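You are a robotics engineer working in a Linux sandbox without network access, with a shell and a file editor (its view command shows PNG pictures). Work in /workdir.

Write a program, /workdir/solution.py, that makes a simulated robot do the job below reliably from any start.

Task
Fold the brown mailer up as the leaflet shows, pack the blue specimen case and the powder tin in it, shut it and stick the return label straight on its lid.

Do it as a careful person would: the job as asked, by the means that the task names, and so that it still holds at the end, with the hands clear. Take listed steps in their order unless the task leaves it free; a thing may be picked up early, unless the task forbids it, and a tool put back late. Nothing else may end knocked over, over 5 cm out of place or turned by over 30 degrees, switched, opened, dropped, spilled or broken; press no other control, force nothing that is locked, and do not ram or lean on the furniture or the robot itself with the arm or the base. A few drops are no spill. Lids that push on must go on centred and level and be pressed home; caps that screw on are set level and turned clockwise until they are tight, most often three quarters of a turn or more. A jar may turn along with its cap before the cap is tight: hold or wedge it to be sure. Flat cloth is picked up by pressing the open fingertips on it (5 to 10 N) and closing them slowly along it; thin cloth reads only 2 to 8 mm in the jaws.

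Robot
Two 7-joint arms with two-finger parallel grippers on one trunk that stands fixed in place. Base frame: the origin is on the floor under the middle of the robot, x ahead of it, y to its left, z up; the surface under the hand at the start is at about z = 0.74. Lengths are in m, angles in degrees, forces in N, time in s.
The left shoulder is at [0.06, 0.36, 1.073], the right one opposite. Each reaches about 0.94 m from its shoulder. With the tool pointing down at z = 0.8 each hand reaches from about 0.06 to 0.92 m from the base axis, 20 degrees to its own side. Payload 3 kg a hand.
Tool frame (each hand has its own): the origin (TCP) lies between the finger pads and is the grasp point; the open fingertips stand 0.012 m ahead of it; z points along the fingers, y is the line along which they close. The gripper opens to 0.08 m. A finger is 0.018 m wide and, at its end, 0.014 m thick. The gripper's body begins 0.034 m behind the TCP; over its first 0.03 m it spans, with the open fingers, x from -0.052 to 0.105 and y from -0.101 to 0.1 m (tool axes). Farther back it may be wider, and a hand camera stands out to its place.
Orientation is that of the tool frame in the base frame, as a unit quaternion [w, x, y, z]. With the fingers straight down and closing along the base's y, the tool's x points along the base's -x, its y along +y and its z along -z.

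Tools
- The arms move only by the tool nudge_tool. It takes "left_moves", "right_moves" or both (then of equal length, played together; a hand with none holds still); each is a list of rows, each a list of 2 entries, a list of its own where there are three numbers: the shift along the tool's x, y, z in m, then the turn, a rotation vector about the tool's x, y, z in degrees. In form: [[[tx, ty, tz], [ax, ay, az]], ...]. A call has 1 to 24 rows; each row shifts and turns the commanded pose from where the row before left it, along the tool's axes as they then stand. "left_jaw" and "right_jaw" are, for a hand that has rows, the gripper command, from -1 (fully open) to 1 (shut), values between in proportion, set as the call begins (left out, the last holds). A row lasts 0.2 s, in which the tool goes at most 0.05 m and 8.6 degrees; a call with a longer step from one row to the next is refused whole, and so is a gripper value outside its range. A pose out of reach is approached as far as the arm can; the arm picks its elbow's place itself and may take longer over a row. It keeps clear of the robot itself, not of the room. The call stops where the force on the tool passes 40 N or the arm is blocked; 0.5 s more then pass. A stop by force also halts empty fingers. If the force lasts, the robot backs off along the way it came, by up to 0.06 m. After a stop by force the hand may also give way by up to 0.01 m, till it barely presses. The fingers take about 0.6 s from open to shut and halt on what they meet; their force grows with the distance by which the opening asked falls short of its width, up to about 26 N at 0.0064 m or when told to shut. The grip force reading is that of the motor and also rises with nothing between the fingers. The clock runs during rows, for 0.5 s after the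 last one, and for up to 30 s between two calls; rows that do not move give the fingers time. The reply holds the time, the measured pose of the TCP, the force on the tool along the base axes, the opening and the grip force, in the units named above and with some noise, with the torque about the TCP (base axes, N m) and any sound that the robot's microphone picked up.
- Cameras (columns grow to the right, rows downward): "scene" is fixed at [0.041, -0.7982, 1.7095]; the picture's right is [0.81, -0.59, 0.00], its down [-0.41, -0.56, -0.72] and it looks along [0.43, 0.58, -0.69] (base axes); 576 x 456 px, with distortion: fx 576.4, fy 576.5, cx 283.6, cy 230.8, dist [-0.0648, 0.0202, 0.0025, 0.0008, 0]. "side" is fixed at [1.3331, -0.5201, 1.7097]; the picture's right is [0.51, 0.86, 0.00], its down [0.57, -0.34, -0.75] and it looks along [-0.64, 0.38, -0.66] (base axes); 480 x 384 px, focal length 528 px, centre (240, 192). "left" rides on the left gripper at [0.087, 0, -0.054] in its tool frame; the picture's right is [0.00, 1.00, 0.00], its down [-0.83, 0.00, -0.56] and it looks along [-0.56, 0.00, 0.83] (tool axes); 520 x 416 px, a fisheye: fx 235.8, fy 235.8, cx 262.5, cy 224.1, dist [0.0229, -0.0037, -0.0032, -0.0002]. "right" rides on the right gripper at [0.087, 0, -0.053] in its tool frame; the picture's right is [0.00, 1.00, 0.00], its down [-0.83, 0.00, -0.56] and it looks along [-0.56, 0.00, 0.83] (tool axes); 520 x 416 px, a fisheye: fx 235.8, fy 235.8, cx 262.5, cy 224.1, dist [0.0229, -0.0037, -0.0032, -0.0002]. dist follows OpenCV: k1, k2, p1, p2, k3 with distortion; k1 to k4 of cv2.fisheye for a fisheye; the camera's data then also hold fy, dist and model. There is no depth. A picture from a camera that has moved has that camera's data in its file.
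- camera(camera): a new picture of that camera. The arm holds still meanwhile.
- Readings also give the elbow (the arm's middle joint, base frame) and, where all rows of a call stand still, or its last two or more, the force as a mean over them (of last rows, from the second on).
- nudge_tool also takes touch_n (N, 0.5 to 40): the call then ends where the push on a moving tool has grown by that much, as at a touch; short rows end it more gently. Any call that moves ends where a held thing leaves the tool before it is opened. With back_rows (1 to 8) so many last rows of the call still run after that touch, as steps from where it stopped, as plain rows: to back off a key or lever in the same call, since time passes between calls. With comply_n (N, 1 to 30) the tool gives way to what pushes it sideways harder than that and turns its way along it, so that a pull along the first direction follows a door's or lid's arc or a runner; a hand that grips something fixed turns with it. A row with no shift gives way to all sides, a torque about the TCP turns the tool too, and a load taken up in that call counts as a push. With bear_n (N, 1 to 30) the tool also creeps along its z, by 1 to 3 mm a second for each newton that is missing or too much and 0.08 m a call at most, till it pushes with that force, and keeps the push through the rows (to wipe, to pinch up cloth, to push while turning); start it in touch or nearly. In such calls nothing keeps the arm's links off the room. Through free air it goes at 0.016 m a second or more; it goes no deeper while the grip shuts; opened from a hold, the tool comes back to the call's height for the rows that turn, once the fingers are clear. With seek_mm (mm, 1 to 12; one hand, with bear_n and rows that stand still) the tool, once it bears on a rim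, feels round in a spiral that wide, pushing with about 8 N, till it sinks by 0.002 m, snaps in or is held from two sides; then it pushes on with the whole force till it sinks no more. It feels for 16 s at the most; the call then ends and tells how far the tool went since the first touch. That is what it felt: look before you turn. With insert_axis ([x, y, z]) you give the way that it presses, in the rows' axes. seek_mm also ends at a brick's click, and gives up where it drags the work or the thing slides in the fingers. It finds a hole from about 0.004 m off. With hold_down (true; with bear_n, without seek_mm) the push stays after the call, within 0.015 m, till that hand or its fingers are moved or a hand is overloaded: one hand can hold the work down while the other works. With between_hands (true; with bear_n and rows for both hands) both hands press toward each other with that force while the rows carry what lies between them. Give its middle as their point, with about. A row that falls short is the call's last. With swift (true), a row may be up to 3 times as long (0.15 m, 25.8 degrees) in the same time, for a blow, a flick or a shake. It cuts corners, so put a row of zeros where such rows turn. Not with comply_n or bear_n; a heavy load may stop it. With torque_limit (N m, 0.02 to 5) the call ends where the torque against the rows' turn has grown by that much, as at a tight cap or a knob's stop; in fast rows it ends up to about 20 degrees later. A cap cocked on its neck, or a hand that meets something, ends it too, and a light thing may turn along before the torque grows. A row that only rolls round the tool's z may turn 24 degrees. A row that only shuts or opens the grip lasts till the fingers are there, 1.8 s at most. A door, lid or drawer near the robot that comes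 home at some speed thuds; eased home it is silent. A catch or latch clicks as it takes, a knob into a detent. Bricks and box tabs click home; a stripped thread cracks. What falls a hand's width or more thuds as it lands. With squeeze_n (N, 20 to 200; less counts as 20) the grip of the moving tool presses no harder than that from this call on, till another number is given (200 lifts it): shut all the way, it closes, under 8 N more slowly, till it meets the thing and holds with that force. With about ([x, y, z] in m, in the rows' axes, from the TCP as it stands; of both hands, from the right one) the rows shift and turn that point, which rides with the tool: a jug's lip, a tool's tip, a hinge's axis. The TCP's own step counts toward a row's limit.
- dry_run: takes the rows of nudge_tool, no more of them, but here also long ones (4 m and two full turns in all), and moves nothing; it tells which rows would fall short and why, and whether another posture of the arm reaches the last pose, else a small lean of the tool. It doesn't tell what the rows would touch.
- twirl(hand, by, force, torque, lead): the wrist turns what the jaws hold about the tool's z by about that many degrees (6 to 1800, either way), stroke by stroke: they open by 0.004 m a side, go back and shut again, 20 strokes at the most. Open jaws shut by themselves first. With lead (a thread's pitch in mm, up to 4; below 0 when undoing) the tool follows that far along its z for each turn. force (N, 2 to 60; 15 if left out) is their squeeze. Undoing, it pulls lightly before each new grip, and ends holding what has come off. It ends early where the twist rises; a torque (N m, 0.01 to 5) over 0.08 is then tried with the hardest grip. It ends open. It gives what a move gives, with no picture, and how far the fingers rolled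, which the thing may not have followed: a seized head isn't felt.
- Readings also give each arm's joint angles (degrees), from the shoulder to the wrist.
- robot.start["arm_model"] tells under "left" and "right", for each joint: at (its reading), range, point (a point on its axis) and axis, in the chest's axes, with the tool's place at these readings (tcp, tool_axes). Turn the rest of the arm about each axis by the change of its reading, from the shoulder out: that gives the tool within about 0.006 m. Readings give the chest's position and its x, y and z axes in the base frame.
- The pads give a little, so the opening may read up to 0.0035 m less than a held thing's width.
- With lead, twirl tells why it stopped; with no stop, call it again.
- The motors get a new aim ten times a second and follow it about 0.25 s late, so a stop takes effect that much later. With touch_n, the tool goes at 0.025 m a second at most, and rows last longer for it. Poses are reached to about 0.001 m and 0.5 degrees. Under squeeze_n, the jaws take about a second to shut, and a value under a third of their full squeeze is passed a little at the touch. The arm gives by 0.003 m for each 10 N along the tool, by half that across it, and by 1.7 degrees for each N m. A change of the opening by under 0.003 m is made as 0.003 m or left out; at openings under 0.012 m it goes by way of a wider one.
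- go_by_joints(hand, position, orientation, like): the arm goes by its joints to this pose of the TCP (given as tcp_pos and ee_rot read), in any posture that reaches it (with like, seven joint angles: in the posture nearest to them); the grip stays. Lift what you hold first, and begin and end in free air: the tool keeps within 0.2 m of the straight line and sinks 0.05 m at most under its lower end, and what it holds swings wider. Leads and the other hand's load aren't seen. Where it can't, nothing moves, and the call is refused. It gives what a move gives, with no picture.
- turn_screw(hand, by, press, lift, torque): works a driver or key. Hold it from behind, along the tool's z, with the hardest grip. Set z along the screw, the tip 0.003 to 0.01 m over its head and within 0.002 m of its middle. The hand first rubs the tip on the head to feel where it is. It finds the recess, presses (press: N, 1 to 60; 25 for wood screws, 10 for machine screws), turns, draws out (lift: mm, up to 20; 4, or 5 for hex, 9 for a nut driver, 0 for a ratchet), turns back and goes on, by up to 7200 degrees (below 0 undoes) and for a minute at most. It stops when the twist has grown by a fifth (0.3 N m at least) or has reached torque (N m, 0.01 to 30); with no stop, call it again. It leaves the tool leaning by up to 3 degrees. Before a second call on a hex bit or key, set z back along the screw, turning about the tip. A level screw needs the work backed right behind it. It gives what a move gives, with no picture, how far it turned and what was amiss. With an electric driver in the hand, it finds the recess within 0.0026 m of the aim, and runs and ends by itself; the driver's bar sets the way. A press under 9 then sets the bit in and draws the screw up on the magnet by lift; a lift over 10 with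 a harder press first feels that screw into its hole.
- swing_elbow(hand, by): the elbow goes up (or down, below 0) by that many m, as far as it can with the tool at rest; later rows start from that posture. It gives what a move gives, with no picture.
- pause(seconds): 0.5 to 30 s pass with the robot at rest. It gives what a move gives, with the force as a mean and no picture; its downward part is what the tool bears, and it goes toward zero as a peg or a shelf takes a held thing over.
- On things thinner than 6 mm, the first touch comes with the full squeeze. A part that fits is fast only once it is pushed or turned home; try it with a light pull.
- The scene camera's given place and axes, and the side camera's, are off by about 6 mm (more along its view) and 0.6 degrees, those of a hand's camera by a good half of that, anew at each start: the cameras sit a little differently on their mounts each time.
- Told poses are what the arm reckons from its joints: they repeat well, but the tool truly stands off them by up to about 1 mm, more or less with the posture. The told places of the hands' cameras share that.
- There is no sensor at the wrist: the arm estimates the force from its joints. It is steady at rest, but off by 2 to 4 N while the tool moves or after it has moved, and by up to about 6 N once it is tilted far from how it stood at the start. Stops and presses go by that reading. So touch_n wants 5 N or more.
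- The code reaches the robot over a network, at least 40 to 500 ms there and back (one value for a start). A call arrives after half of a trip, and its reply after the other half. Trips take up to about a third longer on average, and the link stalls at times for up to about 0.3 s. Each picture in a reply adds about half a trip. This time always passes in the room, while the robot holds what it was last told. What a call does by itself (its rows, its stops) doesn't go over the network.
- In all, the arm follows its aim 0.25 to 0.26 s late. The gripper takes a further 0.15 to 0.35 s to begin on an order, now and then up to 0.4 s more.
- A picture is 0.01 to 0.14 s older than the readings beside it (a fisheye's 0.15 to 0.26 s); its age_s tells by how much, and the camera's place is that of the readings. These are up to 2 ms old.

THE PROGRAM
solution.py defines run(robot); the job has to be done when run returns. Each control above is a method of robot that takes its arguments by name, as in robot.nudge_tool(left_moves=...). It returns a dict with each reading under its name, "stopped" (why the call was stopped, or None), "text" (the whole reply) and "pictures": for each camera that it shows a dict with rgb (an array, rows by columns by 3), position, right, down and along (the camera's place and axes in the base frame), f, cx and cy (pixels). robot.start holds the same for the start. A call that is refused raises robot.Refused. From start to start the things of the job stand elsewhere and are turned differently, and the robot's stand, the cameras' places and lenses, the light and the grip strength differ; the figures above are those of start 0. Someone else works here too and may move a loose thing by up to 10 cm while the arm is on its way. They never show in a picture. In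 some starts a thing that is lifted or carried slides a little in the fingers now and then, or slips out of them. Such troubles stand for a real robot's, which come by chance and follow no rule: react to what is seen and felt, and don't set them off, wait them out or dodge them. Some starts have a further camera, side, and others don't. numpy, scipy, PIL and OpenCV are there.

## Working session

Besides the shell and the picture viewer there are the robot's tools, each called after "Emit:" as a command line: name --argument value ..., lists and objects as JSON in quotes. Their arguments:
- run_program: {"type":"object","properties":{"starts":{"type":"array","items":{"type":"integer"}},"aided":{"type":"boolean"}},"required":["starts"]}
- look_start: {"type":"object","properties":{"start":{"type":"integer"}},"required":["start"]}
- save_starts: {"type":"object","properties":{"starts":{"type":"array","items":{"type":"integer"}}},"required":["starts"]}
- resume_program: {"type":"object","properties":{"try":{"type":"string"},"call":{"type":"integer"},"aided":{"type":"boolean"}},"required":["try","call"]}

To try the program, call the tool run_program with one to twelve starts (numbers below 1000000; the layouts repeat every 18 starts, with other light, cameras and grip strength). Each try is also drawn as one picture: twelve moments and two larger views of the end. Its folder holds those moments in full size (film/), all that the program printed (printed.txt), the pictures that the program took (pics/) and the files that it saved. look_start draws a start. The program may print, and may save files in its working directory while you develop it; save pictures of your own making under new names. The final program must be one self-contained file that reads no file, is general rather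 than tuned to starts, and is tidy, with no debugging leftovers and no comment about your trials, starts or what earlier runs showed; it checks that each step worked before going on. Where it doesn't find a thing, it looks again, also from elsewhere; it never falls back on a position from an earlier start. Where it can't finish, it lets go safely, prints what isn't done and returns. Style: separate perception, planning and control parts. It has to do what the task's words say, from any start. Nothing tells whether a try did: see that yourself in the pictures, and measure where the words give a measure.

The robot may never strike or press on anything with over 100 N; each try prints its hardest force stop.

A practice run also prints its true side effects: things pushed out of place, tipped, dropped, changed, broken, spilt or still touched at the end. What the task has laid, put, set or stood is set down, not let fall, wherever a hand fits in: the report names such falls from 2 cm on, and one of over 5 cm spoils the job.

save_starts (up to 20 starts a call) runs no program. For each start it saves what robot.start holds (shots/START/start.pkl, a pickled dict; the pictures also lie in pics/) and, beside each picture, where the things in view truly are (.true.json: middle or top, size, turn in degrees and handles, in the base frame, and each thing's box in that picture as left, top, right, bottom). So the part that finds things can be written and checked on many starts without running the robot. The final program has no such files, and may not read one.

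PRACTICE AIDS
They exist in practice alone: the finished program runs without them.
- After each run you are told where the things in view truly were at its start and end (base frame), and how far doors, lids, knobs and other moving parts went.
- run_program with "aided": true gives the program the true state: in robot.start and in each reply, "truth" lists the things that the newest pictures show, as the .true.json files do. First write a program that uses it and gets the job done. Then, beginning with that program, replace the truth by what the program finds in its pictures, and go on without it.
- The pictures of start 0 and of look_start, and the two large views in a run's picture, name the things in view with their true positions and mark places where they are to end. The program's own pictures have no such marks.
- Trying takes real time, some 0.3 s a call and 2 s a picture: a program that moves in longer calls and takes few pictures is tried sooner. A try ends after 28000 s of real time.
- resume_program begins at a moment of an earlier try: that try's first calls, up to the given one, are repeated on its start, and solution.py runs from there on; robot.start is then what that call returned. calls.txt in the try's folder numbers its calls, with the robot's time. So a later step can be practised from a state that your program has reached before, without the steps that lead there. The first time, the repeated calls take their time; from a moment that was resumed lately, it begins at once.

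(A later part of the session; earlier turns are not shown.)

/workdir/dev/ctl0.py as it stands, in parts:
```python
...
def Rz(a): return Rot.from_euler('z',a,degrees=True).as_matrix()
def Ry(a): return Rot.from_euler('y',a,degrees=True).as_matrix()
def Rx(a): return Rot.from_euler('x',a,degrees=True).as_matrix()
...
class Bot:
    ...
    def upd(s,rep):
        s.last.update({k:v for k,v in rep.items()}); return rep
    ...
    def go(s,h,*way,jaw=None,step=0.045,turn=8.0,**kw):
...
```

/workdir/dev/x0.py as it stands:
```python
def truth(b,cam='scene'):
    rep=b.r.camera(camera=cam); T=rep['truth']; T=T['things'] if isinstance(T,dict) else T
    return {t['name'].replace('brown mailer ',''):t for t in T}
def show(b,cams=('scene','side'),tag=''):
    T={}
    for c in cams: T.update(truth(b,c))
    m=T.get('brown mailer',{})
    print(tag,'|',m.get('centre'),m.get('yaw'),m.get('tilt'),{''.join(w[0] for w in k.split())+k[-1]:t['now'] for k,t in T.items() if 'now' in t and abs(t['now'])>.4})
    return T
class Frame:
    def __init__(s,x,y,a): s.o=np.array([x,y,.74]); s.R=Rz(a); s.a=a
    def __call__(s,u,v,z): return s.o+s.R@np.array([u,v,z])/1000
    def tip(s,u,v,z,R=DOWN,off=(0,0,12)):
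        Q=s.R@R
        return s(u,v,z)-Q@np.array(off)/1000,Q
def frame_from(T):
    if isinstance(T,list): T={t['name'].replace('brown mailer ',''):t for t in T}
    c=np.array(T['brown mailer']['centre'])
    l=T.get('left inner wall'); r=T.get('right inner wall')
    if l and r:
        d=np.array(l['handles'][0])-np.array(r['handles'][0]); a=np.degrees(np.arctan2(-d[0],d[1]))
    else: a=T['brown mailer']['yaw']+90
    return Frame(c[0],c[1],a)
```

```bash
cd /workdir
cat > dev/sim.py <<'EOF'
"""Local stand-in for the robot: my own rough model of mailer and hands."""
import os,warnings; os.environ['MUJOCO_GL']='disable'
import numpy as np, mujoco, cv2, copy, pickle
from scipy.spatial.transform import Rotation as Rot
def mir(P,su=1,sv=1): return [(su*u,sv*v) for u,v in P]
EAR=[(55.5,85),(113.5,85),(111.5,108),(99,132),(60,132),(55.5,128)]
WING=[(118,76.8),(120,88),(126,100),(136,112),(149,123),(161,131),(191,131),(208,76.8)]
PAN={'base':(None,None,None,[(-51.5,-88.3),(51.5,-88.3),(51.5,88.3),(-51.5,88.3)],0),
 'front wall':('base',(-51.5,0),(0,1),[(-51.5,-85),(-114.3,-85),(-114.3,85),(-51.5,85)],170),
 'back wall':('base',(51.5,0),(0,-1),[(51.5,-85),(114.3,-85),(114.3,85),(51.5,85)],170),
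 'lid':('back wall',(114.3,0),(0,-1),[(114.3,-77.5),(214.3,-77.5),(214.3,77.5),(114.3,77.5)],155),
 'tuck flap':('lid',(214.3,0),(0,-1),[(214.3,-71),(255,-71),(268,-58),(268,58),(255,71),(214.3,71)],142)}
for n,s in (('left',1),('right',-1)):
    PAN[n+' front ear']=('front wall',(-84,85*s),(s,0),mir(EAR,-1,s),58)
    PAN[n+' back ear']=('back wall',(84,85*s),(s,0),mir(EAR,1,s),58)
    PAN[n+' lid wing']=('lid',(163,76.8*s),(s,0),mir(WING,1,s),90)
    PAN[n+' outer wall']=('base',(0,88.3*s),(s,0),mir([(-53,88.3),(53,88.3),(53,151.4),(-53,151.4)],1,s),106)
    PAN[n+' wall top']=(n+' outer wall',(0,151.4*s),(s,0),mir([(-49,151.4),(49,151.4),(49,158.1),(-49,158.1)],1,s),98)
    PAN[n+' inner wall']=(n+' wall top',(0,158.1*s),(s,0),mir([(-49,158.1),(49,158.1),(46.5,219.2),(-46.5,219.2)],1,s),98)
def f(*a): return ' '.join('%.6g'%x for x in a)
DOWN=np.array([[-1.,0,0],[0,1,0],[0,0,-1]])
class Refused(Exception): pass
class Sim:
    Refused=Refused
    def __init__(s,x=.535,y=-.007,yaw=-3,keep=.57,k=.16,gam=.5,edge=.365,mu=.65,mut=.45,feeder=(.574,-.346,4),case=(.519,.277,-102),tin=(.634,.325),log=True,seed=0,noise=.0004):
        s.keep=keep; s.log=log; s.rng=np.random.default_rng(seed); s.noise=noise; s.edge=edge
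        A='';
        def body(n):
            nonlocal A
            par,piv,ax,P,L=PAN[n]; P=np.array(P)/1e3
            A+=f'<mesh name="{n}" vertex="{f(*[c for u,v in P for z in (-.0015,.0015) for c in (u,v,z)])}"/>'
            if par is None: t=f'<body name="{n}" pos="{f(x,y,.7415)}" euler="0 0 {yaw}"><freejoint/>'
            else:
                kk=k*(L/170)**gam
                t=f'<body name="{n}"><joint name="{n}" pos="{f(piv[0]/1e3,piv[1]/1e3,0)}" axis="{f(*ax,0)}" stiffness="{kk}" damping="{kk*.04}" frictionloss="{kk*.022}" armature="2e-5" range="-70 143" solreflimit=".004 1" solimplimit=".99 .999 .001"/>'
            t+=f'<geom name="{n}" type="mesh" mesh="{n}" density="170" friction="{mut}" rgba=".75 .58 .36 1"/>'
            if 'inner' in n: t+=f'<site name="{n}" pos="{f(0,.2192*np.sign(P[0,1]),0)}"/>'
            if par is None: t+=''.join(f'<site name="slot {m}" pos="{f(0,.0816*q,.0019)}"/>' for m,q in (('left',1),('right',-1)))
            return t+''.join(body(c) for c in PAN if PAN[c][0]==n)+'</body>'
        B=body('base'); H=''; E=''; U=''
        def box(n,a,b,c,col='.9 .9 .9 1',ex=''): return f'<geom name="{n}" type="box" pos="{f(*[(p[0]+p[1])/2e3 for p in (a,b,c)])}" size="{f(*[abs(p[0]-p[1])/2e3 for p in (a,b,c)])}" rgba="{col}" {ex}/>'
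        def hull(n,secs):
            nonlocal A
            A+=f'<mesh name="{n}" vertex="{f(*[c/1e3 for z,x0,x1,y0,y1 in secs for xx in (x0,x1) for yy in (y0,y1) for c in (xx,yy,z)])}"/>'
        hull('hb',[(-34,-19,19,-100,100),(-50,-26,26,-102,102),(-100,-31,31,-100,100),(-110,-31,31,-45,45)])
        hull('f1',[(12.2,-8,8,.5,13),(11.2,-9,9,0,14),(-8,-9,9,0,16),(-36,-10.5,10.5,3,26)]); hull('f-1',[(12.2,-8,8,-.5,-13),(11.2,-9,9,0,-14),(-8,-9,9,0,-16),(-36,-10.5,10.5,-3,-26)])
        for h,col in (('left','.6 .8 1 1'),('right','1 .7 .7 1')):
            ex='mass="0" friction=".4"'
            H+=f'<body name="{h}" gravcomp="1"><inertial pos="0 0 0" mass="3" diaginertia=".02 .02 .02"/>'+''.join(f'<joint name="{h}{i}" type="slide" axis="{a}" damping="250"/>' for i,a in enumerate(('1 0 0','0 1 0','0 0 1')))+f'<joint name="{h}r" type="ball" damping="1.6"/>'
            H+=f'<geom name="{h} body" type="mesh" mesh="hb" rgba="{col}" {ex}/>'+box(h+' block',(-53,-25),(-17,17),(-45,-83),'.2 .2 .2 1',ex)+box(h+' cam',(80,114),(-15,15),(-50,-83),'.3 .3 .3 1',ex)+box(h+' bracket',(25,90),(-12,12),(-68,-83),'.3 .3 .3 1',ex)
            H+=f'<geom name="{h} link7" type="cylinder" size=".045 .04" pos="0 0 -.15" rgba="{col}" {ex}/><geom name="{h} link6" type="cylinder" size=".055 .06" pos="0 0 -.25" rgba="{col}" {ex}/>'
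            for q in (1,-1):
                H+=f'<body name="{h} f{q}" gravcomp="1"><joint name="{h} f{q}" type="slide" axis="0 {q} 0" range="0 .04" damping="60" armature=".2"/><geom name="{h} finger{q}" type="mesh" mesh="f{q}" mass=".05" friction="{mu}" rgba=".35 .35 .4 1"/></body>'
            H+='</body>'; E+=f'<joint joint1="{h} f1" joint2="{h} f-1" solref=".004 1" solimp=".99 .999 .001"/><connect name="tab {h}" site1="{h} inner wall" site2="slot {h}" active="false" solref=".01 1"/>'
            U+=f'<exclude body1="{h} f1" body2="{h} f-1"/><exclude body1="{h} outer wall" body2="{h} inner wall"/>'
        xml=f'''<mujoco><option timestep=".001" integrator="implicitfast" cone="elliptic" impratio="10"><flag multiccd="enable"/></option>
<default><geom solref=".004 1" solimp=".98 .998 .0005"/></default><asset>{A}</asset><worldbody>
{box('table',(edge*1e3,1300),(-900,900),(700,740),'.85 .85 .7 1',f'friction="{mut}"')}
<geom name="feeder" type="box" size=".06 .059 .0375" pos="{f(feeder[0],feeder[1],.7775)}" euler="0 0 {feeder[2]}" rgba=".25 .25 .3 1"/>
<geom name="leaflet" type="box" size=".002 .21 .15" pos=".865 -.02 .876" euler="0 25 0" rgba="1 1 1 1"/>
<body name="blue specimen case" pos="{f(case[0],case[1],.749)}" euler="0 0 {case[2]}"><freejoint/><geom name="case" type="box" size=".038 .024 .009" mass=".04" friction=".45" rgba=".1 .3 .9 1"/></body>
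<body name="powder tin" pos="{f(tin[0],tin[1],.749)}"><freejoint/><geom name="tin" type="cylinder" size=".0245 .009" mass=".04" friction=".45" rgba=".6 .6 .6 1"/></body>
{B}{H}</worldbody><equality>{E}</equality><contact>{U}</contact></mujoco>'''
        s.m=m=mujoco.MjModel.from_xml_string(xml); s.d=d=mujoco.MjData(m)
        s.J=[n for n in PAN if n!='base']; s.qa=np.array([m.joint(n).qposadr[0] for n in s.J])
        s.h={}
        for h,p in (('left',(.5916,.3554,1.0518)),('right',(.516,-.1548,1.0747))):
            j=m.joint(h+'0'); o=dict(q=j.qposadr[0],v=j.dofadr[0],p=np.array(p),R=DOWN.copy(),w=.08,wc=.08,F=np.zeros(3),hold=None,sq=26.)
            d.qpos[o['q']:o['q']+3]=p; d.qpos[o['q']+3:o['q']+7]=[0,0,1,0]; d.qpos[o['q']+7:o['q']+9]=.04; s.h[h]=o
        s.gn=[m.geom(i).name for i in range(m.ngeom)]; s.hits={}; s.frames=[]; s.calls=0; s.sound=''
        mujoco.mj_forward(m,d); s.start=s.reply(None)
    def state(s): return pickle.dumps((s.d.qpos.copy(),s.d.qvel.copy(),s.m.qpos_spring.copy(),s.d.eq_active.copy(),s.h,s.d.time))
    def restore(s,b):
        s.d.qpos[:],s.d.qvel[:],s.m.qpos_spring[:],s.d.eq_active[:],s.h,s.d.time=pickle.loads(b); mujoco.mj_forward(s.m,s.d); s.start=s.reply(None)
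    def pose(s,h):
        o=s.h[h]; R=np.zeros(9); mujoco.mju_quat2Mat(R,s.d.qpos[o['q']+3:o['q']+7]); return s.d.qpos[o['q']:o['q']+3].copy(),R.reshape(3,3)
    def tick(s,vel={}):
        m,d=s.m,s.d; dt=.004
        for h,o in s.h.items():
            v,w=vel.get(h,(np.zeros(3),np.zeros(3)))
            if o['hold'] is not None and h not in vel:
                ax,n=o['hold']; v=ax*np.clip((n+o['F']@ax)*.002,-.01,.01)
            o['p']=o['p']+v*dt
            if w.any():
                q=np.zeros(4); a=np.linalg.norm(w); mujoco.mju_axisAngle2Quat(q,w/a,a*dt); Q=np.zeros(9); mujoco.mju_quat2Mat(Q,q); o['R']=Q.reshape(3,3)@o['R']
            p,R=s.pose(h); e=o['p']-p; z=R[:,2]; F=6600*e-3300*z*(z@e); D=R.T@o['R']; r=.5*np.array([D[2,1]-D[1,2],D[0,2]-D[2,0],D[1,0]-D[0,1]])
            d.qfrc_applied[o['v']:o['v']+3]=F+250*v; d.qfrc_applied[o['v']+3:o['v']+6]=34*r+1.6*(R.T@w)
            o['F']=.8*o['F']+.2*d.qfrc_constraint[o['v']:o['v']+3]
            o['wc']+=np.clip(o['w']-o['wc'],-.13*dt,.13*dt)
            d.qfrc_applied[o['v']+6:o['v']+8]=np.clip((o['wc']-d.qpos[o['q']+7]-d.qpos[o['q']+8])*4000,-o['sq'],26)
        q=d.qpos[s.qa]; r=m.qpos_spring[s.qa]
        m.qpos_spring[s.qa]=np.minimum(np.maximum(r,np.minimum(q-.227,np.where(q>0,s.keep*q,9))),q+.4)
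        mujoco.mj_step(m,d,4)
    def watch(s):
        m,d=s.m,s.d; F=np.zeros(6); acc={}
        for i in range(d.ncon):
            a,b=sorted((s.gn[d.contact.geom1[i]],s.gn[d.contact.geom2[i]]))
            if any(k in a+b for k in ('body','block','cam','bracket','link','finger','feeder','leaflet')):
                mujoco.mj_contactForce(m,d,i,F); k=(a+'~'+b).replace('finger-1','f').replace('finger1','f'); acc[k]=acc.get(k,0)+F[0]
        for k,v in acc.items(): s.hits[k]=max(s.hits.get(k,0),v)
        for h in s.h:
            e=m.equality('tab '+h).id
            if not d.eq_active[e] and np.linalg.norm(d.site(h+' inner wall').xpos-d.site('slot '+h).xpos)<.002: d.eq_active[e]=1; s.sound='a click'
    def idle(s,t):
        for i in range(int(t/.02)):
            for j in range(5): s.tick()
            s.watch()
    def nudge_tool(s,left_moves=None,right_moves=None,left_jaw=None,right_jaw=None,touch_n=None,bear_n=None,hold_down=False,insert_axis=None,squeeze_n=None,**kw):
        assert not kw,kw
        mv={h:r for h,r in (('left',left_moves),('right',right_moves)) if r}; stop=None; n=len(list(mv.values())[0]); assert n<=24
        for h,j in (('left',left_jaw),('right',right_jaw)):
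            if h in mv:
                s.h[h]['hold']=None
                if j is not None: s.h[h]['w']=.04*(1-j) if j<1 else -.01
                if squeeze_n: s.h[h]['sq']=min(26,squeeze_n)
        F0={h:s.h[h]['F'].copy() for h in mv}; goal={h:(s.h[h]['p'].copy(),s.h[h]['R'].copy()) for h in mv}
        for i in range(n):
            vel={}; T=.2
            for h in mv:
                t,r=np.array(mv[h][i][0],float),np.array(mv[h][i][1],float)
                if np.linalg.norm(t)>.05 or (np.linalg.norm(r)>8.6 and (r[0] or r[1] or abs(r[2])>24)): raise Refused('long row')
                if touch_n: T=max(T,np.ceil(np.linalg.norm(t)/.025/.02)*.02)
                vel[h]=(s.h[h]['R']@t,s.h[h]['R']@np.radians(r))
            for k in range(int(round(T/.02))):
                V={h:(v/T,w/T) for h,(v,w) in vel.items()}
                if bear_n:
                    for h in mv:
                        o=s.h[h]; ax=o['R']@np.array(insert_axis if insert_axis is not None else (0,0,1.)); miss=bear_n+o['F']@ax
                        V[h]=(V[h][0]+ax*np.clip(miss*.002,-.03,.03),V[h][1])
                for j in range(5): s.tick(V)
                s.watch()
                for h,o in s.h.items():
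                    if np.linalg.norm(o['F'])>40: stop=f'stopped in row {i+1} ({h} hand): the force on the tool passed its limit at {np.linalg.norm(o["F"]):.0f} N'
                    elif touch_n and h in mv and np.linalg.norm(o['F']-F0[h])>touch_n: stop=f'stopped in row {i+1} ({h} hand): the push changed by as much as asked'
                if stop: break
            if stop:
                for h in mv: s.h[h]['p'],s.h[h]['R']=s.pose(h)
                break
        if hold_down and not stop:
            for h in mv: o=s.h[h]; o['hold']=(o['R']@np.array(insert_axis if insert_axis is not None else (0,0,1.)),bear_n)
        s.idle(.5); return s.reply(stop)
    def pause(s,seconds): s.idle(min(seconds,1)); return s.reply(None)
    def camera(s,camera): r=s.reply(None); r['pictures']={camera:None}; return r
    def truth(s):
        d=s.d; T=[]
        for n,name in (('base','brown mailer'),('blue specimen case',)*2,('powder tin',)*2):
            b=d.body(n); R=b.xmat.reshape(3,3); T.append(dict(name=name,centre=b.xpos.round(4).tolist(),yaw=round(np.degrees(np.arctan2(-R[1,1],-R[0,1])),1) if n=='base' else round(np.degrees(np.arctan2(R[1,0],R[0,0]))),tilt=round(np.degrees(np.arccos(min(1,R[2,2]))),1)))
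        for n,q in zip(s.J,s.qa):
            b=d.body(n); R=b.xmat.reshape(3,3); T.append(dict(name='brown mailer '+n,now=round(np.degrees(d.qpos[q]),1),pivot=d.joint(n).xanchor.tolist(),axis=d.joint(n).xaxis.tolist()))
        return T
    def reply(s,stop):
        r=dict(stopped=stop,text=s.sound,clock=s.d.time,pictures={},truth=s.truth()); s.sound=''; s.calls+=1
        for h,o in s.h.items():
            p,R=s.pose(h); r[h+'_tcp_pos']=p.tolist(); r[h+'_ee_rot']=s.d.qpos[o['q']+3:o['q']+7].tolist(); r[h+'_ft_force']=o['F'].round(1).tolist()
            r[h+'_gripper_width']=round(float(s.d.qpos[o['q']+7]+s.d.qpos[o['q']+8]),4); r[h+'_grasp_force']=-s.d.qfrc_applied[o['v']+6]
        return r
    def gap(s):
        a=[i for i,n in enumerate(s.gn) if n.startswith('left') and not n[5:] in [k[5:] for k in PAN]]; b=[i for i,n in enumerate(s.gn) if n.startswith('right') and not n[6:] in [k[6:] for k in PAN]]
        return min(mujoco.mj_geomDistance(s.m,s.d,i,j,.3,None) for i in a for j in b)
    def report(s,tag=''):
        T=s.truth(); short=lambda k:''.join(w[0] for w in k.split()[2:])
        print('%-10s t%.0f'%(tag,s.d.time),np.round(T[0]['centre'],3),T[0]['yaw'],'tilt',T[0]['tilt'],' '.join('%s=%.0f'%(short(t['name']),t['now']) for t in T[3:] if abs(t['now'])>2.5),'gap%.0f'%(s.gap()*1e3))
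        if s.hits: print('      ',', '.join('%s %.1f'%(k.replace('left','L').replace('right','R'),v) for k,v in s.hits.items() if v>.05))
        s.hits={}
    def shot(s,tag='',az=-130,el=25,size=.5,at=None,W=320,H=260):
        m,d=s.m,s.d; at=d.body('base').xpos+[.02,0,.05] if at is None else np.array(at); a,e=np.radians([az,el])
        n=np.array([np.cos(a)*np.cos(e),np.sin(a)*np.cos(e),np.sin(e)]); r=np.cross([0,0,1],n); r/=np.linalg.norm(r); u=np.cross(n,r); D=1.2; eye=at+n*D
        j,i=np.meshgrid(np.arange(W)-W/2,np.arange(H)-H/2); V=-n*D+(j[...,None]*r-i[...,None]*u)*size/W; V/=np.linalg.norm(V,axis=2,keepdims=True)
        g=np.zeros(W*H,np.int32); t=np.zeros(W*H); N=np.zeros(W*H*3); mujoco.mj_multiRay(m,d,eye,V.ravel(),None,1,-1,g,t,N,W*H,5.)
        g=g.reshape(H,W); N=N.reshape(H,W,3); L=np.array([-.4,-.3,.85]); im=m.geom_rgba[g,:3]*(.62+.38*(N@L))[...,None]; im[g<0]=.3
        ed=(g!=np.roll(g,1,0))|(g!=np.roll(g,1,1)); im[ed]*=.45; im=(im*255).clip(0,255).astype(np.uint8)
        cv2.putText(im,tag,(3,12),0,.45,(255,0,0),1); s.frames.append(im)
    def film(s,path='v/a.png',cols=4):
        F=s.frames; F=F+[F[0]*0]*(-len(F)%cols); cv2.imwrite(path,np.vstack([np.hstack(F[i:i+cols]) for i in range(0,len(F),cols)])[:,:,::-1])
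EOF
cat > dev/t1.py <<'EOF'
import sys,time; sys.path.insert(0,'dev')
from sim import *
exec(open('dev/ctl0.py').read()); exec(open('dev/x0.py').read())
t=time.time(); r=Sim(x=.428,y=0,yaw=0); b=Bot(r); M=Frame(.428,0,0)
Rl=Rz(-90)@DOWN
b.go('left',M.tip(0,130,100,Rl),M.tip(0,130,8,Rl),jaw=-.8)
b.go('left',M.tip(0,130,-3,Rl),touch_n=6,step=.002)
b.upd(r.nudge_tool(left_moves=[[[0,0,0],[0,0,0]]]*8,bear_n=20,hold_down=True)); r.report('hold')
def wall(th,r=48,n=0,v=-50):
    t=np.radians(th); R=Ry(th-90)@Rz(90)@DOWN
    return M(-51.5-r*np.cos(t)+n*np.sin(t),v,1.5+r*np.sin(t)+n*np.cos(t)),M.R@R
p,R=wall(35,45)
b.go('right',M.tip(-150,-50,100,Rz(90)@DOWN),(p+[-.04,0,.03],R),(p+[-.03,0,-.01],R),(p+[-.0,0,-.005],R),step=.02); r.report('at'); r.shot(az=-90,el=10)
b.go('right',(p,R),step=.003,jaw=1); r.pause(1); r.report('grip'); r.shot(az=-90,el=10)
b.go('right',*[wall(a) for a in np.linspace(35,90,8)]); r.report('90'); r.shot(); r.shot(az=-20)
print(time.time()-t); r.film()
EOF
python3 dev/t1.py
```

```text
NOTE ['']
hold       t7 [0.428 0.    0.742] -90.0 tilt 0.0  gap149
       L f~L outer wall 22.3
NOTE ['']
at         t14 [0.428 0.    0.742] -90.0 tilt 0.0  gap102
       L f~L outer wall 22.5
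NOTE ['']
grip       t16 [0.427 0.    0.742] -90.5 tilt 0.5 fw=35 gap102
       L f~L outer wall 22.5, front wall~R f 52.9
NOTE ['']
90         t18 [ 0.428 -0.001  0.745] -90.0 tilt 2.1 fw=90 lfe=-57 gap77
       front wall~R f 55.5, L f~L outer wall 24.2, L body~L front ear 13.7
3.91778564453125
```

View /workdir/v/a.png

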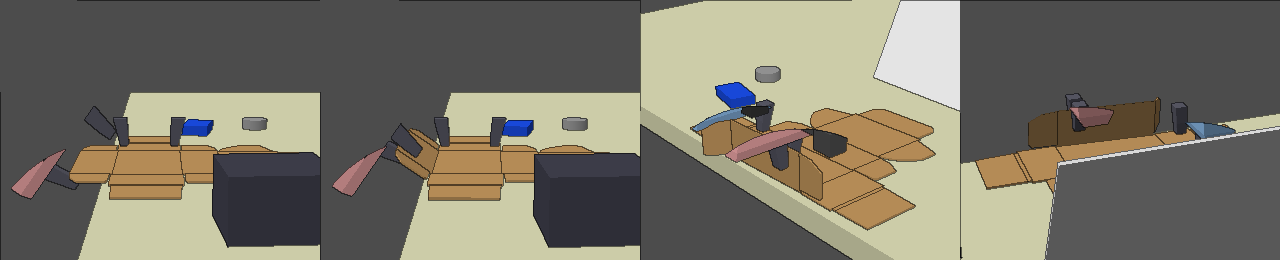

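```bash
cd /workdir; python3 - <<'EOF'
s=open('dev/sim.py').read()
a=s.index("    def shot("); b=s.index("    def film(")
s=s[:a]+'''    def hulls(s):
        from scipy.spatial import ConvexHull
        m=s.m; s.H=[]
        for i in range(m.ngeom):
            z=m.geom_size[i]; t=m.geom_type[i]
            if t==7: k=m.geom_dataid[i]; V=m.mesh_vert[m.mesh_vertadr[k]:m.mesh_vertadr[k]+m.mesh_vertnum[k]].astype(float)
            elif t==6: V=np.array([[x,y,w] for x in (-1,1) for y in (-1,1) for w in (-1,1)])*z
            else: V=np.array([[z[0]*np.cos(a),z[0]*np.sin(a),w*z[1]] for a in np.arange(12)*np.pi/6 for w in (-1,1)])
            c=ConvexHull(V); s.H.append((V,c.simplices,c.equations[:,:3]))
    def shot(s,tag='',az=-130,el=25,size=.5,at=None,W=320,H=260,hide=('leaflet',)):
        m,d=s.m,s.d; at=d.body('base').xpos+[.02,0,.07] if at is None else np.array(at); a,e=np.radians([az,el])
        n=np.array([np.cos(a)*np.cos(e),np.sin(a)*np.cos(e),np.sin(e)]); r=np.cross([0,0,1],n); r/=np.linalg.norm(r); u=np.cross(n,r)
        if not hasattr(s,'H'): s.hulls()
        Z=np.full((H,W),-9.); g=np.full((H,W),-1); im=np.full((H,W,3),.3); A=np.array([r*W/size,-u*W/size,n]); jj,ii=np.meshgrid(np.arange(W),np.arange(H)); L=np.array([-.4,-.3,.85])
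        for i,(V,T,N) in enumerate(s.H):
            if s.gn[i] in hide or (s.gn[i]=='feeder' and el<15): continue
            R=d.geom_xmat[i].reshape(3,3); P=(V@R.T+d.geom_xpos[i]-at)@A.T+[W/2,H/2,0]; N=N@R.T
            for t,nn in zip(T,N):
                if nn@n<1e-3: continue
                Q=P[t]; k=np.zeros((H,W),np.uint8); cv2.fillConvexPoly(k,np.round(Q[:,:2]*16).astype(np.int32),1,8,4); k=k>0
                try: c=np.linalg.solve(np.c_[Q[:,:2],np.ones(3)],Q[:,2])
                except Exception: continue
                z=np.clip(c[0]*jj[k]+c[1]*ii[k]+c[2],Q[:,2].min(),Q[:,2].max()); w=z>Z[k]; y,x=ii[k][w],jj[k][w]
                Z[y,x]=z[w]; g[y,x]=i; im[y,x]=m.geom_rgba[i,:3]*(.62+.38*(nn@L))
        ed=(g!=np.roll(g,1,0))|(g!=np.roll(g,1,1)); im[ed]*=.45; im=(im*255).clip(0,255).astype(np.uint8)
        cv2.putText(im,tag,(3,12),0,.45,(255,60,60),1); s.frames.append(im)
'''+s[b:]
open('dev/sim.py','w').write(s)
EOF
python3 dev/t1.py | tail -1
```

```text
3.82087779045105
```

View /workdir/v/a.png

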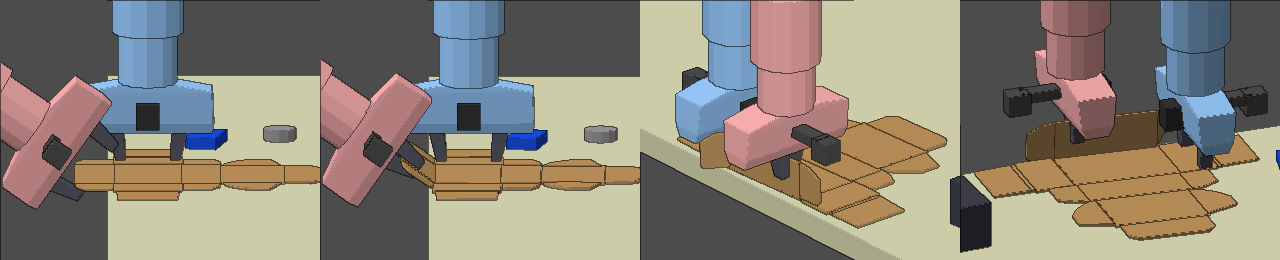

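```bash
cd /workdir; cat > dev/e7.py <<'EOF'
def run(robot):
    b=Bot(robot); W=Frame(.45,0,0); Z=[[[0,0,0],[0,0,0]]]
    def st(tag,r): b.upd(r); print(tag,r['right_tcp_pos'],r['right_ft_force'],r['stopped'])
    b.go('right',W.tip(-20,-270,60),W.tip(-20,-270,6))
    for i in range(5): st('down2',robot.nudge_tool(right_moves=[[[0,0,.002],[0,0,0]]]))
    for i in range(3): st('zero',robot.nudge_tool(right_moves=Z*2))
    st('other',robot.nudge_tool(left_moves=[[[0,0,.01],[0,0,0]]]))
    for i in range(4): st('up2',robot.nudge_tool(right_moves=[[[0,0,-.002],[0,0,0]]]))
    st('touch',robot.nudge_tool(right_moves=[[[0,0,.002],[0,0,0]]]*8,touch_n=6))
    st('zero',robot.nudge_tool(right_moves=Z*2)); st('up20',robot.nudge_tool(right_moves=[[[0,0,-.02],[0,0,0]]]))
    for i in range(4):
        st('out',robot.nudge_tool(right_moves=[[[0,.02,-.03],[0,0,0]]]*3)); st('back',robot.nudge_tool(right_moves=[[[0,-.02,.03],[0,0,0]]]*3))
    b.go('right',W.tip(0,-250,150))
    for ll,lr,yl,yr in ((0,0,-90,90),(0,0,0,0),(35,0,-90,0),(35,35,-90,90),(35,35,90,-90),(0,45,-90,-90)):
        Rl=Rx(-ll)@Rz(yl)@DOWN; Rr=Rx(lr)@Rz(yr)@DOWN
        b.go('right',W.tip(0,-250,150,Rr)); b.go('left',W.tip(0,50,150,Rl))
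        rows=b.rows('right',[W.tip(0,-190,150,Rr),W.tip(0,40,150,Rr)],step=.06)[:1]
        R=b.pose('right')[1]; rows+=[[(R.T@[0,.01,0]).tolist(),[0,0,0]]]*23
        r=robot.dry_run(right_moves=rows); print((ll,lr,yl,yr),b.pose('left')[0].round(3),b.pose('right')[0].round(3),r['text'][:330])
    print({k:v for k,v in r.items() if k not in ('text','truth')})
EOF
cat dev/ctl0.py dev/x0.py dev/e7.py > solution.py
```

```text
(no output)
```

Emit:
run_program --starts '[0]' --aided true

```text
start 0: the program ran to its end; ended at 75 s after 44 calls; force stops 0; side effects: none; picture: runs/019_start0/film.png
truly, at the start (base frame, m): brown mailer middle [0.535, -0.007, 0.741], turned -93.0 degrees; blue specimen case middle [0.519, 0.277, 0.749], turned -102.0 degrees; brown mailer inside top [0.539, -0.007, 0.743], turned -93.0 degrees; powder tin middle [0.634, 0.325, 0.749], turned -96.0 degrees; return label middle [0.531, -0.348, 0.816], turned -86.0 degrees; brown mailer right wall top middle [0.526, -0.162, 0.741], turned to -0.0 degrees (shut 90.0, open 0.0); brown mailer right outer wall middle [0.528, -0.127, 0.741], turned to -0.0 degrees (shut 90.0, open 0.0); brown mailer right inner wall middle [0.524, -0.196, 0.741], turned to -0.0 degrees (shut 90.0, open 0.0); brown mailer right front ear middle [0.447, -0.11, 0.741], turned to -0.0 degrees (shut 90.0, open 0.0); brown mailer right back ear middle [0.61, -0.119, 0.741], turned to 0.0 degrees (shut 90.0, open 0.0); label feeder middle [0.574, -0.346, 0.777], turned -86.0 degrees; brown mailer left inner wall middle [0.545, 0.181, 0.741], turned to -0.0 degrees (shut 90.0, open 0.0); brown mailer front wall middle [0.452, -0.002, 0.741], turned to 0.0 degrees (shut 90.0, open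 0.0); brown mailer back wall middle [0.618, -0.012, 0.741], turned to -0.0 degrees (shut 90.0, open 0.0); brown mailer left wall top middle [0.543, 0.147, 0.741], turned to -0.0 degrees (shut 90.0, open 0.0); brown mailer right lid wing middle [0.693, -0.116, 0.741], turned to 0.0 degrees (shut 90.0, open 0.0)
truly, at the end (base frame, m): brown mailer middle [0.535, -0.007, 0.741], turned -93.0 degrees; blue specimen case middle [0.519, 0.277, 0.749], turned -102.0 degrees; brown mailer inside top [0.539, -0.007, 0.743], turned -93.0 degrees; powder tin middle [0.634, 0.325, 0.749], turned -96.0 degrees; return label middle [0.531, -0.348, 0.816], turned -86.0 degrees; brown mailer front wall middle [0.452, -0.002, 0.741], turned to 0.0 degrees (shut 90.0, open 0.0); brown mailer left front ear middle [0.459, 0.105, 0.741], turned to -0.0 degrees (shut 90.0, open 0.0); brown mailer right inner wall middle [0.524, -0.196, 0.741], turned to -0.0 degrees (shut 90.0, open 0.0); brown mailer left outer wall middle [0.542, 0.113, 0.741], turned to -0.0 degrees (shut 90.0, open 0.0); label feeder middle [0.574, -0.346, 0.777], turned -86.0 degrees; brown mailer right wall top middle [0.526, -0.162, 0.741], turned to -0.0 degrees (shut 90.0, open 0.0); brown mailer left wall top middle [0.543, 0.147, 0.741], turned to -0.0 degrees (shut 90.0, open 0.0); brown mailer right front ear middle [0.447, -0.11, 0.741], turned to -0.0 degrees (shut 90.0, open 0.0); brown mailer right outer wall middle [0.528, -0.127, 0.741], turned to -0.0 degrees (shut 90.0, open 0.0); brown mailer left inner wall middle [0.545, 0.181, 0.741], turned to -0.0 degrees (shut 90.0, open 0.0); brown mailer left back ear middle [0.622, 0.096, 0.741], turned to 0.0 degrees (shut 90.0, open 0.0)
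truly, parts that move: brown mailer right wall top turns from 90 (shut) to 0 (open) degrees: -0 at the start, -0 to -0 on the way, -0 at the end; brown mailer right outer wall turns from 90 (shut) to 0 (open) degrees: -0 at the start, -0 to -0 on the way, -0 at the end; brown mailer right inner wall turns from 90 (shut) to 0 (open) degrees: -0 at the start, -0 to -0 on the way, -0 at the end; brown mailer right front ear turns from 90 (shut) to 0 (open) degrees: -0 at the start, -0 to -0 on the way, -0 at the end; brown mailer right back ear turns from 90 (shut) to 0 (open) degrees: 0 at the start, 0 to 0 on the way, 0 at the end; brown mailer left inner wall turns from 90 (shut) to 0 (open) degrees: -0 at the start, -0 to -0 on the way, -0 at the end; brown mailer front wall turns from 90 (shut) to 0 (open) degrees: 0 at the start, 0 to 0 on the way, 0 at the end; brown mailer back wall turns from 90 (shut) to 0 (open) degrees: -0 at the start, -0 to -0 on the way, -0 at the end
7524] [-0.4, 0.5, 4.9] None
down2 [0.43, -0.2704, 0.7524] [-2.8, 0.2, 12.6] None
zero [0.43, -0.2704, 0.7524] [-2.7, 0.2, 12.3] None
zero [0.43, -0.2704, 0.7524] [-2.8, 0.3, 12.3] None
zero [0.43, -0.2704, 0.7524] [-2.8, 0.2, 12.4] None
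other [0.43, -0.2704, 0.7524] [-2.8, 0.1, 12.0] None
up2 [0.43, -0.2704, 0.7524] [-1.2, 0.8, 6.9] None
up2 [0.4299, -0.2704, 0.7524] [0.1, 1.3, 1.2] None
up2 [0.4302, -0.2706, 0.7544] [0.0, 1.2, -0.5] None
up2 [0.43, -0.2705, 0.7557] [0.5, 1.3, -1.3] None
touch [0.4301, -0.2707, 0.752] [1.4, 0.8, -0.6] stopped in row 4 (right hand): the force on the tool changed by as much as was asked; the commanded pose now lies on the row's line, as far along as the tool got
zero [0.4302, -0.2706, 0.752] [1.4, 0.8, -0.6] None
up20 [0.4301, -0.2706, 0.7716] [2.0, -0.9, -0.6] None
out [0.43, -0.2103, 0.8625] [-0.9, 0.9, -0.3] None
back [0.4297, -0.2711, 0.772] [2.2, 0.3, 1.4] None
out [0.4298, -0.2103, 0.862] [1.5, -1.2, 0.1] None
back [0.4299, -0.2699, 0.7721] [-1.2, 1.9, 1.7] None
out [0.4295, -0.2106, 0.862] [-0.9, 0.2, 1.0] None
back [0.4292, -0.2704, 0.7718] [0.6, -0.5, 1.6] None
out [0.4298, -0.2102, 0.8625] [-0.1, 0.8, 0.9] None
back [0.4297, -0.27, 0.7723] [-0.7, -0.8, 0.6] None
(0, 0, -90, 90) [0.45  0.05  0.902] [ 0.45  -0.25   0.902] right hand would fall short: row 16, 17, 18, 19, 20, 21, 22, 23, 24 (row 16: the arm would meet the other arm; short by 0.009 m and 0.0 degrees; no clear posture reaches the last pose from here; it does with the tool turned by [30.0, 0.0, 0.0] degrees about the base axes)
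(0, 0, 0, 0) [0.45  0.05  0.902] [ 0.45  -0.25   0.902] right hand would fall short: row 19, 20, 21, 22, 23, 24 (row 19: the arm would meet the other arm; short by 0.01 m and 0.0 degrees; no clear posture reaches the last pose from here; it does with the tool turned by [21.0, -21.0, 0.0] degrees about the base axes)
(35, 0, -90, 0) [0.45  0.057 0.9  ] [ 0.449 -0.25   0.903] right hand would fall short: row 20, 21, 22, 23, 24 (row 20: the arm would meet the other arm; short by 0.01 m and 0.0 degrees; no clear posture reaches the last pose from here; it does with the tool turned by [15.0, 0.0, 0.0] degrees about the base axes)
(35, 35, -90, 90) [0.45  0.057 0.9  ] [ 0.45  -0.257  0.9  ] every row is in reach
(35, 35, 90, -90) [0.45  0.057 0.9  ] [ 0.451 -0.257  0.899] every row is in reach
(0, 45, -90, -90) [0.45  0.05  0.902] [ 0.45  -0.258  0.899] every row is in reach
{'stopped': None, 'every row is in reach': '', 'pictures': {}}
```

```bash
cd /workdir; cat runs/019_start0/printed.txt | cut -c1-700 | head -40
```

```text
down2 [0.4299, -0.2707, 0.7561] [0.6, 1.5, 0.7] None
down2 [0.4299, -0.2705, 0.7541] [0.5, 1.1, 1.1] None
down2 [0.4299, -0.2705, 0.7525] [0.6, 1.3, 0.9] None
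down2 [0.4299, -0.2704, 0.7524] [-0.4, 0.5, 4.9] None
down2 [0.43, -0.2704, 0.7524] [-2.8, 0.2, 12.6] None
zero [0.43, -0.2704, 0.7524] [-2.7, 0.2, 12.3] None
zero [0.43, -0.2704, 0.7524] [-2.8, 0.3, 12.3] None
zero [0.43, -0.2704, 0.7524] [-2.8, 0.2, 12.4] None
other [0.43, -0.2704, 0.7524] [-2.8, 0.1, 12.0] None
up2 [0.43, -0.2704, 0.7524] [-1.2, 0.8, 6.9] None
up2 [0.4299, -0.2704, 0.7524] [0.1, 1.3, 1.2] None
up2 [0.4302, -0.2706, 0.7544] [0.0, 1.2, -0.5] None
up2 [0.43, -0.2705, 0.7557] [0.5, 1.3, -1.3] None
touch [0.4301, -0.2707, 0.752] [1.4, 0.8, -0.6] stopped in row 4 (right hand): the force on the tool changed by as much as was asked; the commanded pose now lies on the row's line, as far along as the tool got
zero [0.4302, -0.2706, 0.752] [1.4, 0.8, -0.6] None
up20 [0.4301, -0.2706, 0.7716] [2.0, -0.9, -0.6] None
out [0.43, -0.2103, 0.8625] [-0.9, 0.9, -0.3] None
back [0.4297, -0.2711, 0.772] [2.2, 0.3, 1.4] None
out [0.4298, -0.2103, 0.862] [1.5, -1.2, 0.1] None
back [0.4299, -0.2699, 0.7721] [-1.2, 1.9, 1.7] None
out [0.4295, -0.2106, 0.862] [-0.9, 0.2, 1.0] None
back [0.4292, -0.2704, 0.7718] [0.6, -0.5, 1.6] None
out [0.4298, -0.2102, 0.8625] [-0.1, 0.8, 0.9] None
back [0.4297, -0.27, 0.7723] [-0.7, -0.8, 0.6] None
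(0, 0, -90, 90) [0.45  0.05  0.902] [ 0.45  -0.25   0.902] right hand would fall short: row 16, 17, 18, 19, 20, 21, 22, 23, 24 (row 16: the arm would meet the other arm; short by 0.009 m and 0.0 degrees; no clear posture reaches the last pose from here; it does with the tool turned by [30.0, 0.0, 0.0] degrees about the base axes)
(0, 0, 0, 0) [0.45  0.05  0.902] [ 0.45  -0.25   0.902] right hand would fall short: row 19, 20, 21, 22, 23, 24 (row 19: the arm would meet the other arm; short by 0.01 m and 0.0 degrees; no clear posture reaches the last pose from here; it does with the tool turned by [21.0, -21.0, 0.0] degrees about the base axes)
(35, 0, -90, 0) [0.45  0.057 0.9  ] [ 0.449 -0.25   0.903] right hand would fall short: row 20, 21, 22, 23, 24 (row 20: the arm would meet the other arm; short by 0.01 m and 0.0 degrees; no clear posture reaches the last pose from here; it does with the tool turned by [15.0, 0.0, 0.0] degrees about the base axes)
(35, 35, -90, 90) [0.45  0.057 0.9  ] [ 0.45  -0.257  0.9  ] every row is in reach
(35, 35, 90, -90) [0.45  0.057 0.9  ] [ 0.451 -0.257  0.899] every row is in reach
(0, 45, -90, -90) [0.45  0.05  0.902] [ 0.45  -0.258  0.899] every row is in reach
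{'stopped': None, 'every row is in reach': '', 'pictures': {}}
```

```bash
cd /workdir
cat > dev/p_ctl.py <<'EOF'
import math

import cv2
import numpy as np
from scipy.spatial.transform import Rotation

TABLE = 0.74
LEFT, RIGHT = 1, -1
TIP = 12.2
DOWN = np.array([[-1., 0, 0], [0, 1, 0], [0, 0, -1]])


def turn(axis, degrees):
    return Rotation.from_euler(axis, degrees, degrees=True).as_matrix()


def sin(degrees):
    return math.sin(math.radians(degrees))


def cos(degrees):
    return math.cos(math.radians(degrees))


def sweep(first, last, step=8.0):
    return np.linspace(first, last, int(abs(last - first) / step) + 2)


def attitude(lean_u=0.0, lean_v=0.0, yaw=0.0):
    """Tool axes with the wrist leaning toward +u and +v; at yaw 0 the camera is on the -u side."""
    return turn('y', lean_u) @ turn('x', -lean_v) @ turn('z', yaw) @ DOWN


class Frame:
    """A frame on the table, used in mm: u ahead, v to the left, z up."""

    def __init__(self, x, y, yaw):
        self.origin = np.array([x, y, TABLE])
        self.yaw = yaw
        self.axes = turn('z', yaw)

    def point(self, u, v, z=0.0):
        return self.origin + self.axes @ np.array([u, v, z]) / 1000

    def local(self, point):
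        return (np.asarray(point) - self.origin) @ self.axes * 1000

    def pose(self, u, v, z, axes=DOWN, at=(0, 0, TIP)):
        """The tool pose that puts the tool's point `at` on (u, v, z)."""
        axes = self.axes @ axes
        return self.point(u, v, z) - axes @ np.array(at) / 1000, axes


class Trouble(Exception):
    """A step did not work."""


class Hand:
    def __init__(self, rig, side):
        self.rig, self.side = rig, side
        self.name = 'left' if side == LEFT else 'right'
        self.aim = None

    def reading(self, key):
        return self.rig.last[f'{self.name}_{key}']

    @property
    def pose(self):
        w, x, y, z = self.reading('ee_rot')
        return np.array(self.reading('tcp_pos')), Rotation.from_quat([x, y, z, w]).as_matrix()

    @property
    def width(self):
        return self.reading('gripper_width') * 1000

    @property
    def force(self):
        return np.array(self.reading('ft_force'))

    def rows(self, way, speed, loaded):
        place, axes = self.aim if loaded and self.aim else self.pose
        rows = []
        for goal, goal_axes in way:
            spin = Rotation.from_matrix(axes.T @ goal_axes).as_rotvec()
            count = max(1, math.ceil(np.linalg.norm(goal - place) * 5000 / speed),
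                        math.ceil(np.degrees(np.linalg.norm(spin)) / 8.4))
            for _ in range(count):
                rows.append([(axes.T @ (goal - place) / count).tolist(), np.degrees(spin / count).tolist()])
                axes = axes @ Rotation.from_rotvec(spin / count).as_matrix()
            place = goal
        return rows

    def move(self, *way, speed=230, opening=None, loaded=False, **options):
        """Goes through the poses at up to `speed` mm/s; tells whether a touch ended the move."""
        rows = self.rows(way, speed, loaded)
        if opening is not None:
            options[f'{self.name}_jaw'] = 1 - opening / 40
        for first in range(0, len(rows), 24):
            stop = self.rig.call('nudge_tool', **{f'{self.name}_moves': rows[first:first + 24]}, **options)['stopped']
            if stop:
                self.aim = None
                if 'touch_n' in options and 'as much as' in stop:
                    return True
                raise Trouble(f'the {self.name} hand was {stop}')
        self.aim = way[-1]
        miss = np.linalg.norm(self.pose[0] - way[-1][0]) * 1000
        if miss > (14 if loaded else 6):
            self.aim = None
            raise Trouble(f'the {self.name} hand fell {miss:.0f} mm short')
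        return False

    def shifted(self, shift, loaded=False):
        place, axes = self.aim if loaded and self.aim else self.pose
        return place + np.array(shift) / 1000, axes

    def backed(self, distance):
        return self.shifted(-distance * self.pose[1][:, 2])

    def jaws(self, opening, **options):
        still = [[[0, 0, 0], [0, 0, 0]]] * 3
        self.rig.call('nudge_tool', **{f'{self.name}_moves': still, f'{self.name}_jaw': 1 - opening / 40}, **options)

    def press(self, force, reach=14):
        """Feels its way down and stays pressing with about that force."""
        if not self.move(self.shifted((0, 0, -reach)), speed=15, touch_n=6):
            raise Trouble(f'the {self.name} hand felt nothing under it')
        self.move(self.shifted((0, 0, -force / 3.2)), speed=20, loaded=True)


class Rig:
    def __init__(self, robot):
        self.robot = robot
        self.last = dict(robot.start)
        self.hand = {side: Hand(self, side) for side in (LEFT, RIGHT)}

    def call(self, tool, **arguments):
        reply = getattr(self.robot, tool)(**arguments)
        self.last.update(reply)
        return reply

    def wait(self, seconds):
        self.call('pause', seconds=seconds)
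EOF
cat > dev/p_job.py <<'EOF'


HALF, WALL, SIDE, EAR_V = 51.5, 62.8, 88.3, 85.0
MID = 1.5


def front_grip(box, wall, base=0.0, v=-55.0, reach=45.0, slack=0.0):
    """Pose of a hand that holds the front wall, with wall and base raised to these angles."""
    radius = 2 * HALF + slack
    u = HALF - radius * cos(base) - reach * cos(wall)
    z = MID + radius * sin(base) + reach * sin(wall)
    return box.pose(u, v, z, attitude(wall - 90, 0, 90), (0, 0, 0))


class Job:
    def __init__(self, robot):
        self.rig = Rig(robot)
        self.left, self.right = self.rig.hand[LEFT], self.rig.hand[RIGHT]

    def lift(self, hand, z=170):
        hand.move(hand.shifted((0, 0, max(5, z - (hand.pose[0][2] - TABLE) * 1000))))

    def back_wall(self):
        box = self.locate()
        left, right = self.left, self.right
        grip, axes = front_grip(box, 35)
        right.move(box.pose(-150, -55, 110, attitude(0, 0, 90)), (grip + box.axes @ (-.04, 0, .03), axes), opening=80)
        right.move((grip + box.axes @ (-.03, 0, -.01), axes), (grip + (0, 0, -.005), axes), (grip, axes), speed=100)
        right.jaws(0); self.mark('grip')
        hold = attitude(15, 0, -90)
        hold = attitude(10, 10, 0)
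        box = self.locate()
        left.move(box.pose(215, 60, 120, attitude(0, 0, -90)), box.pose(235, 58, 12, attitude(0,0,-90)), opening=0)
        left.press(20); self.mark('hold')
        way = lambda first, last: [front_grip(box, min(110, a + 35), a, slack=2 * min(1, a / 45)) for a in sweep(first, last, 6)]
        right.move(*way(0, 60), speed=100, loaded=True); self.mark('60')
        right.move(*way(60, 138), speed=100, loaded=True); self.rig.wait(2); self.mark('138')
        right.move(*way(138, 80), speed=100, loaded=True); self.mark('80')
        self.lift(left, 100)
        left.move(box.pose(100, 260, 200, attitude(0, 0, -90)))
        right.move(*way(80, 0), speed=100, loaded=True); self.mark('0')
EOF
cat > dev/aid.py <<'EOF'


def truth_frame(T):
    T={t['name'].replace('brown mailer ',''):t for t in T}
    m=T['brown mailer']; c=m['centre']; a=m['yaw']+90
    l=T.get('left outer wall'); r=T.get('right outer wall')
    if l and r:
        d=np.array(l['pivot'])-r['pivot']; a=np.degrees(np.arctan2(-d[0],d[1]))
    return Frame(c[0],c[1],a),{k:t['now'] for k,t in T.items() if 'now' in t},T
def _truth(self):
    T={}
    for c in getattr(self,'aidcams',('side',)):
        T.update({t['name']:t for t in self.rig.call('camera',camera=c)['truth']})
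    return list(T.values())
def _locate(self):
    box,self.angles,self.T=truth_frame(_truth(self)); return box
def _mark(self,tag,**kw):
    r=self.rig.robot
    if hasattr(r,'report'):
        r.report(tag)
        for k in VIEWS: r.shot(tag,**{**k,**kw})
    else:
        box,A,T=truth_frame(_truth(self)); m=T['brown mailer']; L=self.rig.last
        print('%-8s t%.0f'%(tag,L['clock']),m['centre'],'%.1f'%box.yaw,'tilt',m['tilt'],' '.join('%s=%.0f'%(''.join(w[0] for w in k.split()),a) for k,a in A.items() if abs(a)>2.5),'F',*[np.round(h.force).astype(int) for h in (self.left,self.right)],'w %.1f %.1f'%(self.left.width,self.right.width))
VIEWS=[dict()]
Job.locate=_locate; Job.mark=_mark
EOF
cat > dev/lt.py <<'EOF'
"""local test: python3 dev/lt.py FROM 'step;step' [views] [k=v ...]   (state saved under each step's name)"""
import sys,time,traceback; sys.path.insert(0,'dev')
from sim import Sim
for n in ('p_ctl','p_job','aid'): exec(compile(open('dev/%s.py'%n).read(),n,'exec'))
kw=dict(x=.42,y=-.03,yaw=0); kw.update({a.split('=')[0]:eval(a.split('=')[1]) for a in sys.argv[4:]})
r=Sim(**kw); tag=''.join(sys.argv[4:])
if sys.argv[1]!='-': r.restore(open('st/'+sys.argv[1]+tag,'rb').read())
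if len(sys.argv)>3: VIEWS[:]=[dict(az=v[0],el=v[1],size=v[2] if len(v)>2 else .5) for v in eval(sys.argv[3])]
j=Job(r)
for h in r.h: j.rig.hand[1 if h=='left' else -1].aim=(r.h[h]['p'].copy(),r.h[h]['R'].copy())
try:
    for s in sys.argv[2].split(';'):
        eval('j.'+s+('' if '(' in s else '()')); open('st/'+''.join(c for c in s if c.isalnum() or c in '_-')+tag,'wb').write(r.state())
except Trouble as e: print('TROUBLE',e); j.mark('trouble')
if r.frames: r.film()
EOF
mkdir -p st; python3 dev/lt.py - back_wall "[(-110,15,.55)]"
```

```text
grip       t7 [ 0.434 -0.029  0.742] -89.3 tilt 0.1 fw=28 gap300
       front wall~R f 52.7
hold       t12 [ 0.433 -0.029  0.742] -89.2 tilt 0.1 fw=28 gap219
       front wall~R f 53.3, L f~tuck flap 24.2
60         t15 [ 0.46  -0.029  0.784] -88.9 tilt 54.4 fw=41 bw=68 l=-23 tf=9 gap85
       front wall~R f 56.5, L f~tuck flap 25.2
TROUBLE the right hand was stopped in row 15 (right hand): the force on the tool passed its limit at 44 N
trouble    t19 [ 0.521 -0.028  0.781] -88.7 tilt 131.3 fw=-21 bw=131 gap5
       front wall~R f 64.6, L f~tuck flap 49.1, front wall~L body 40.0
```

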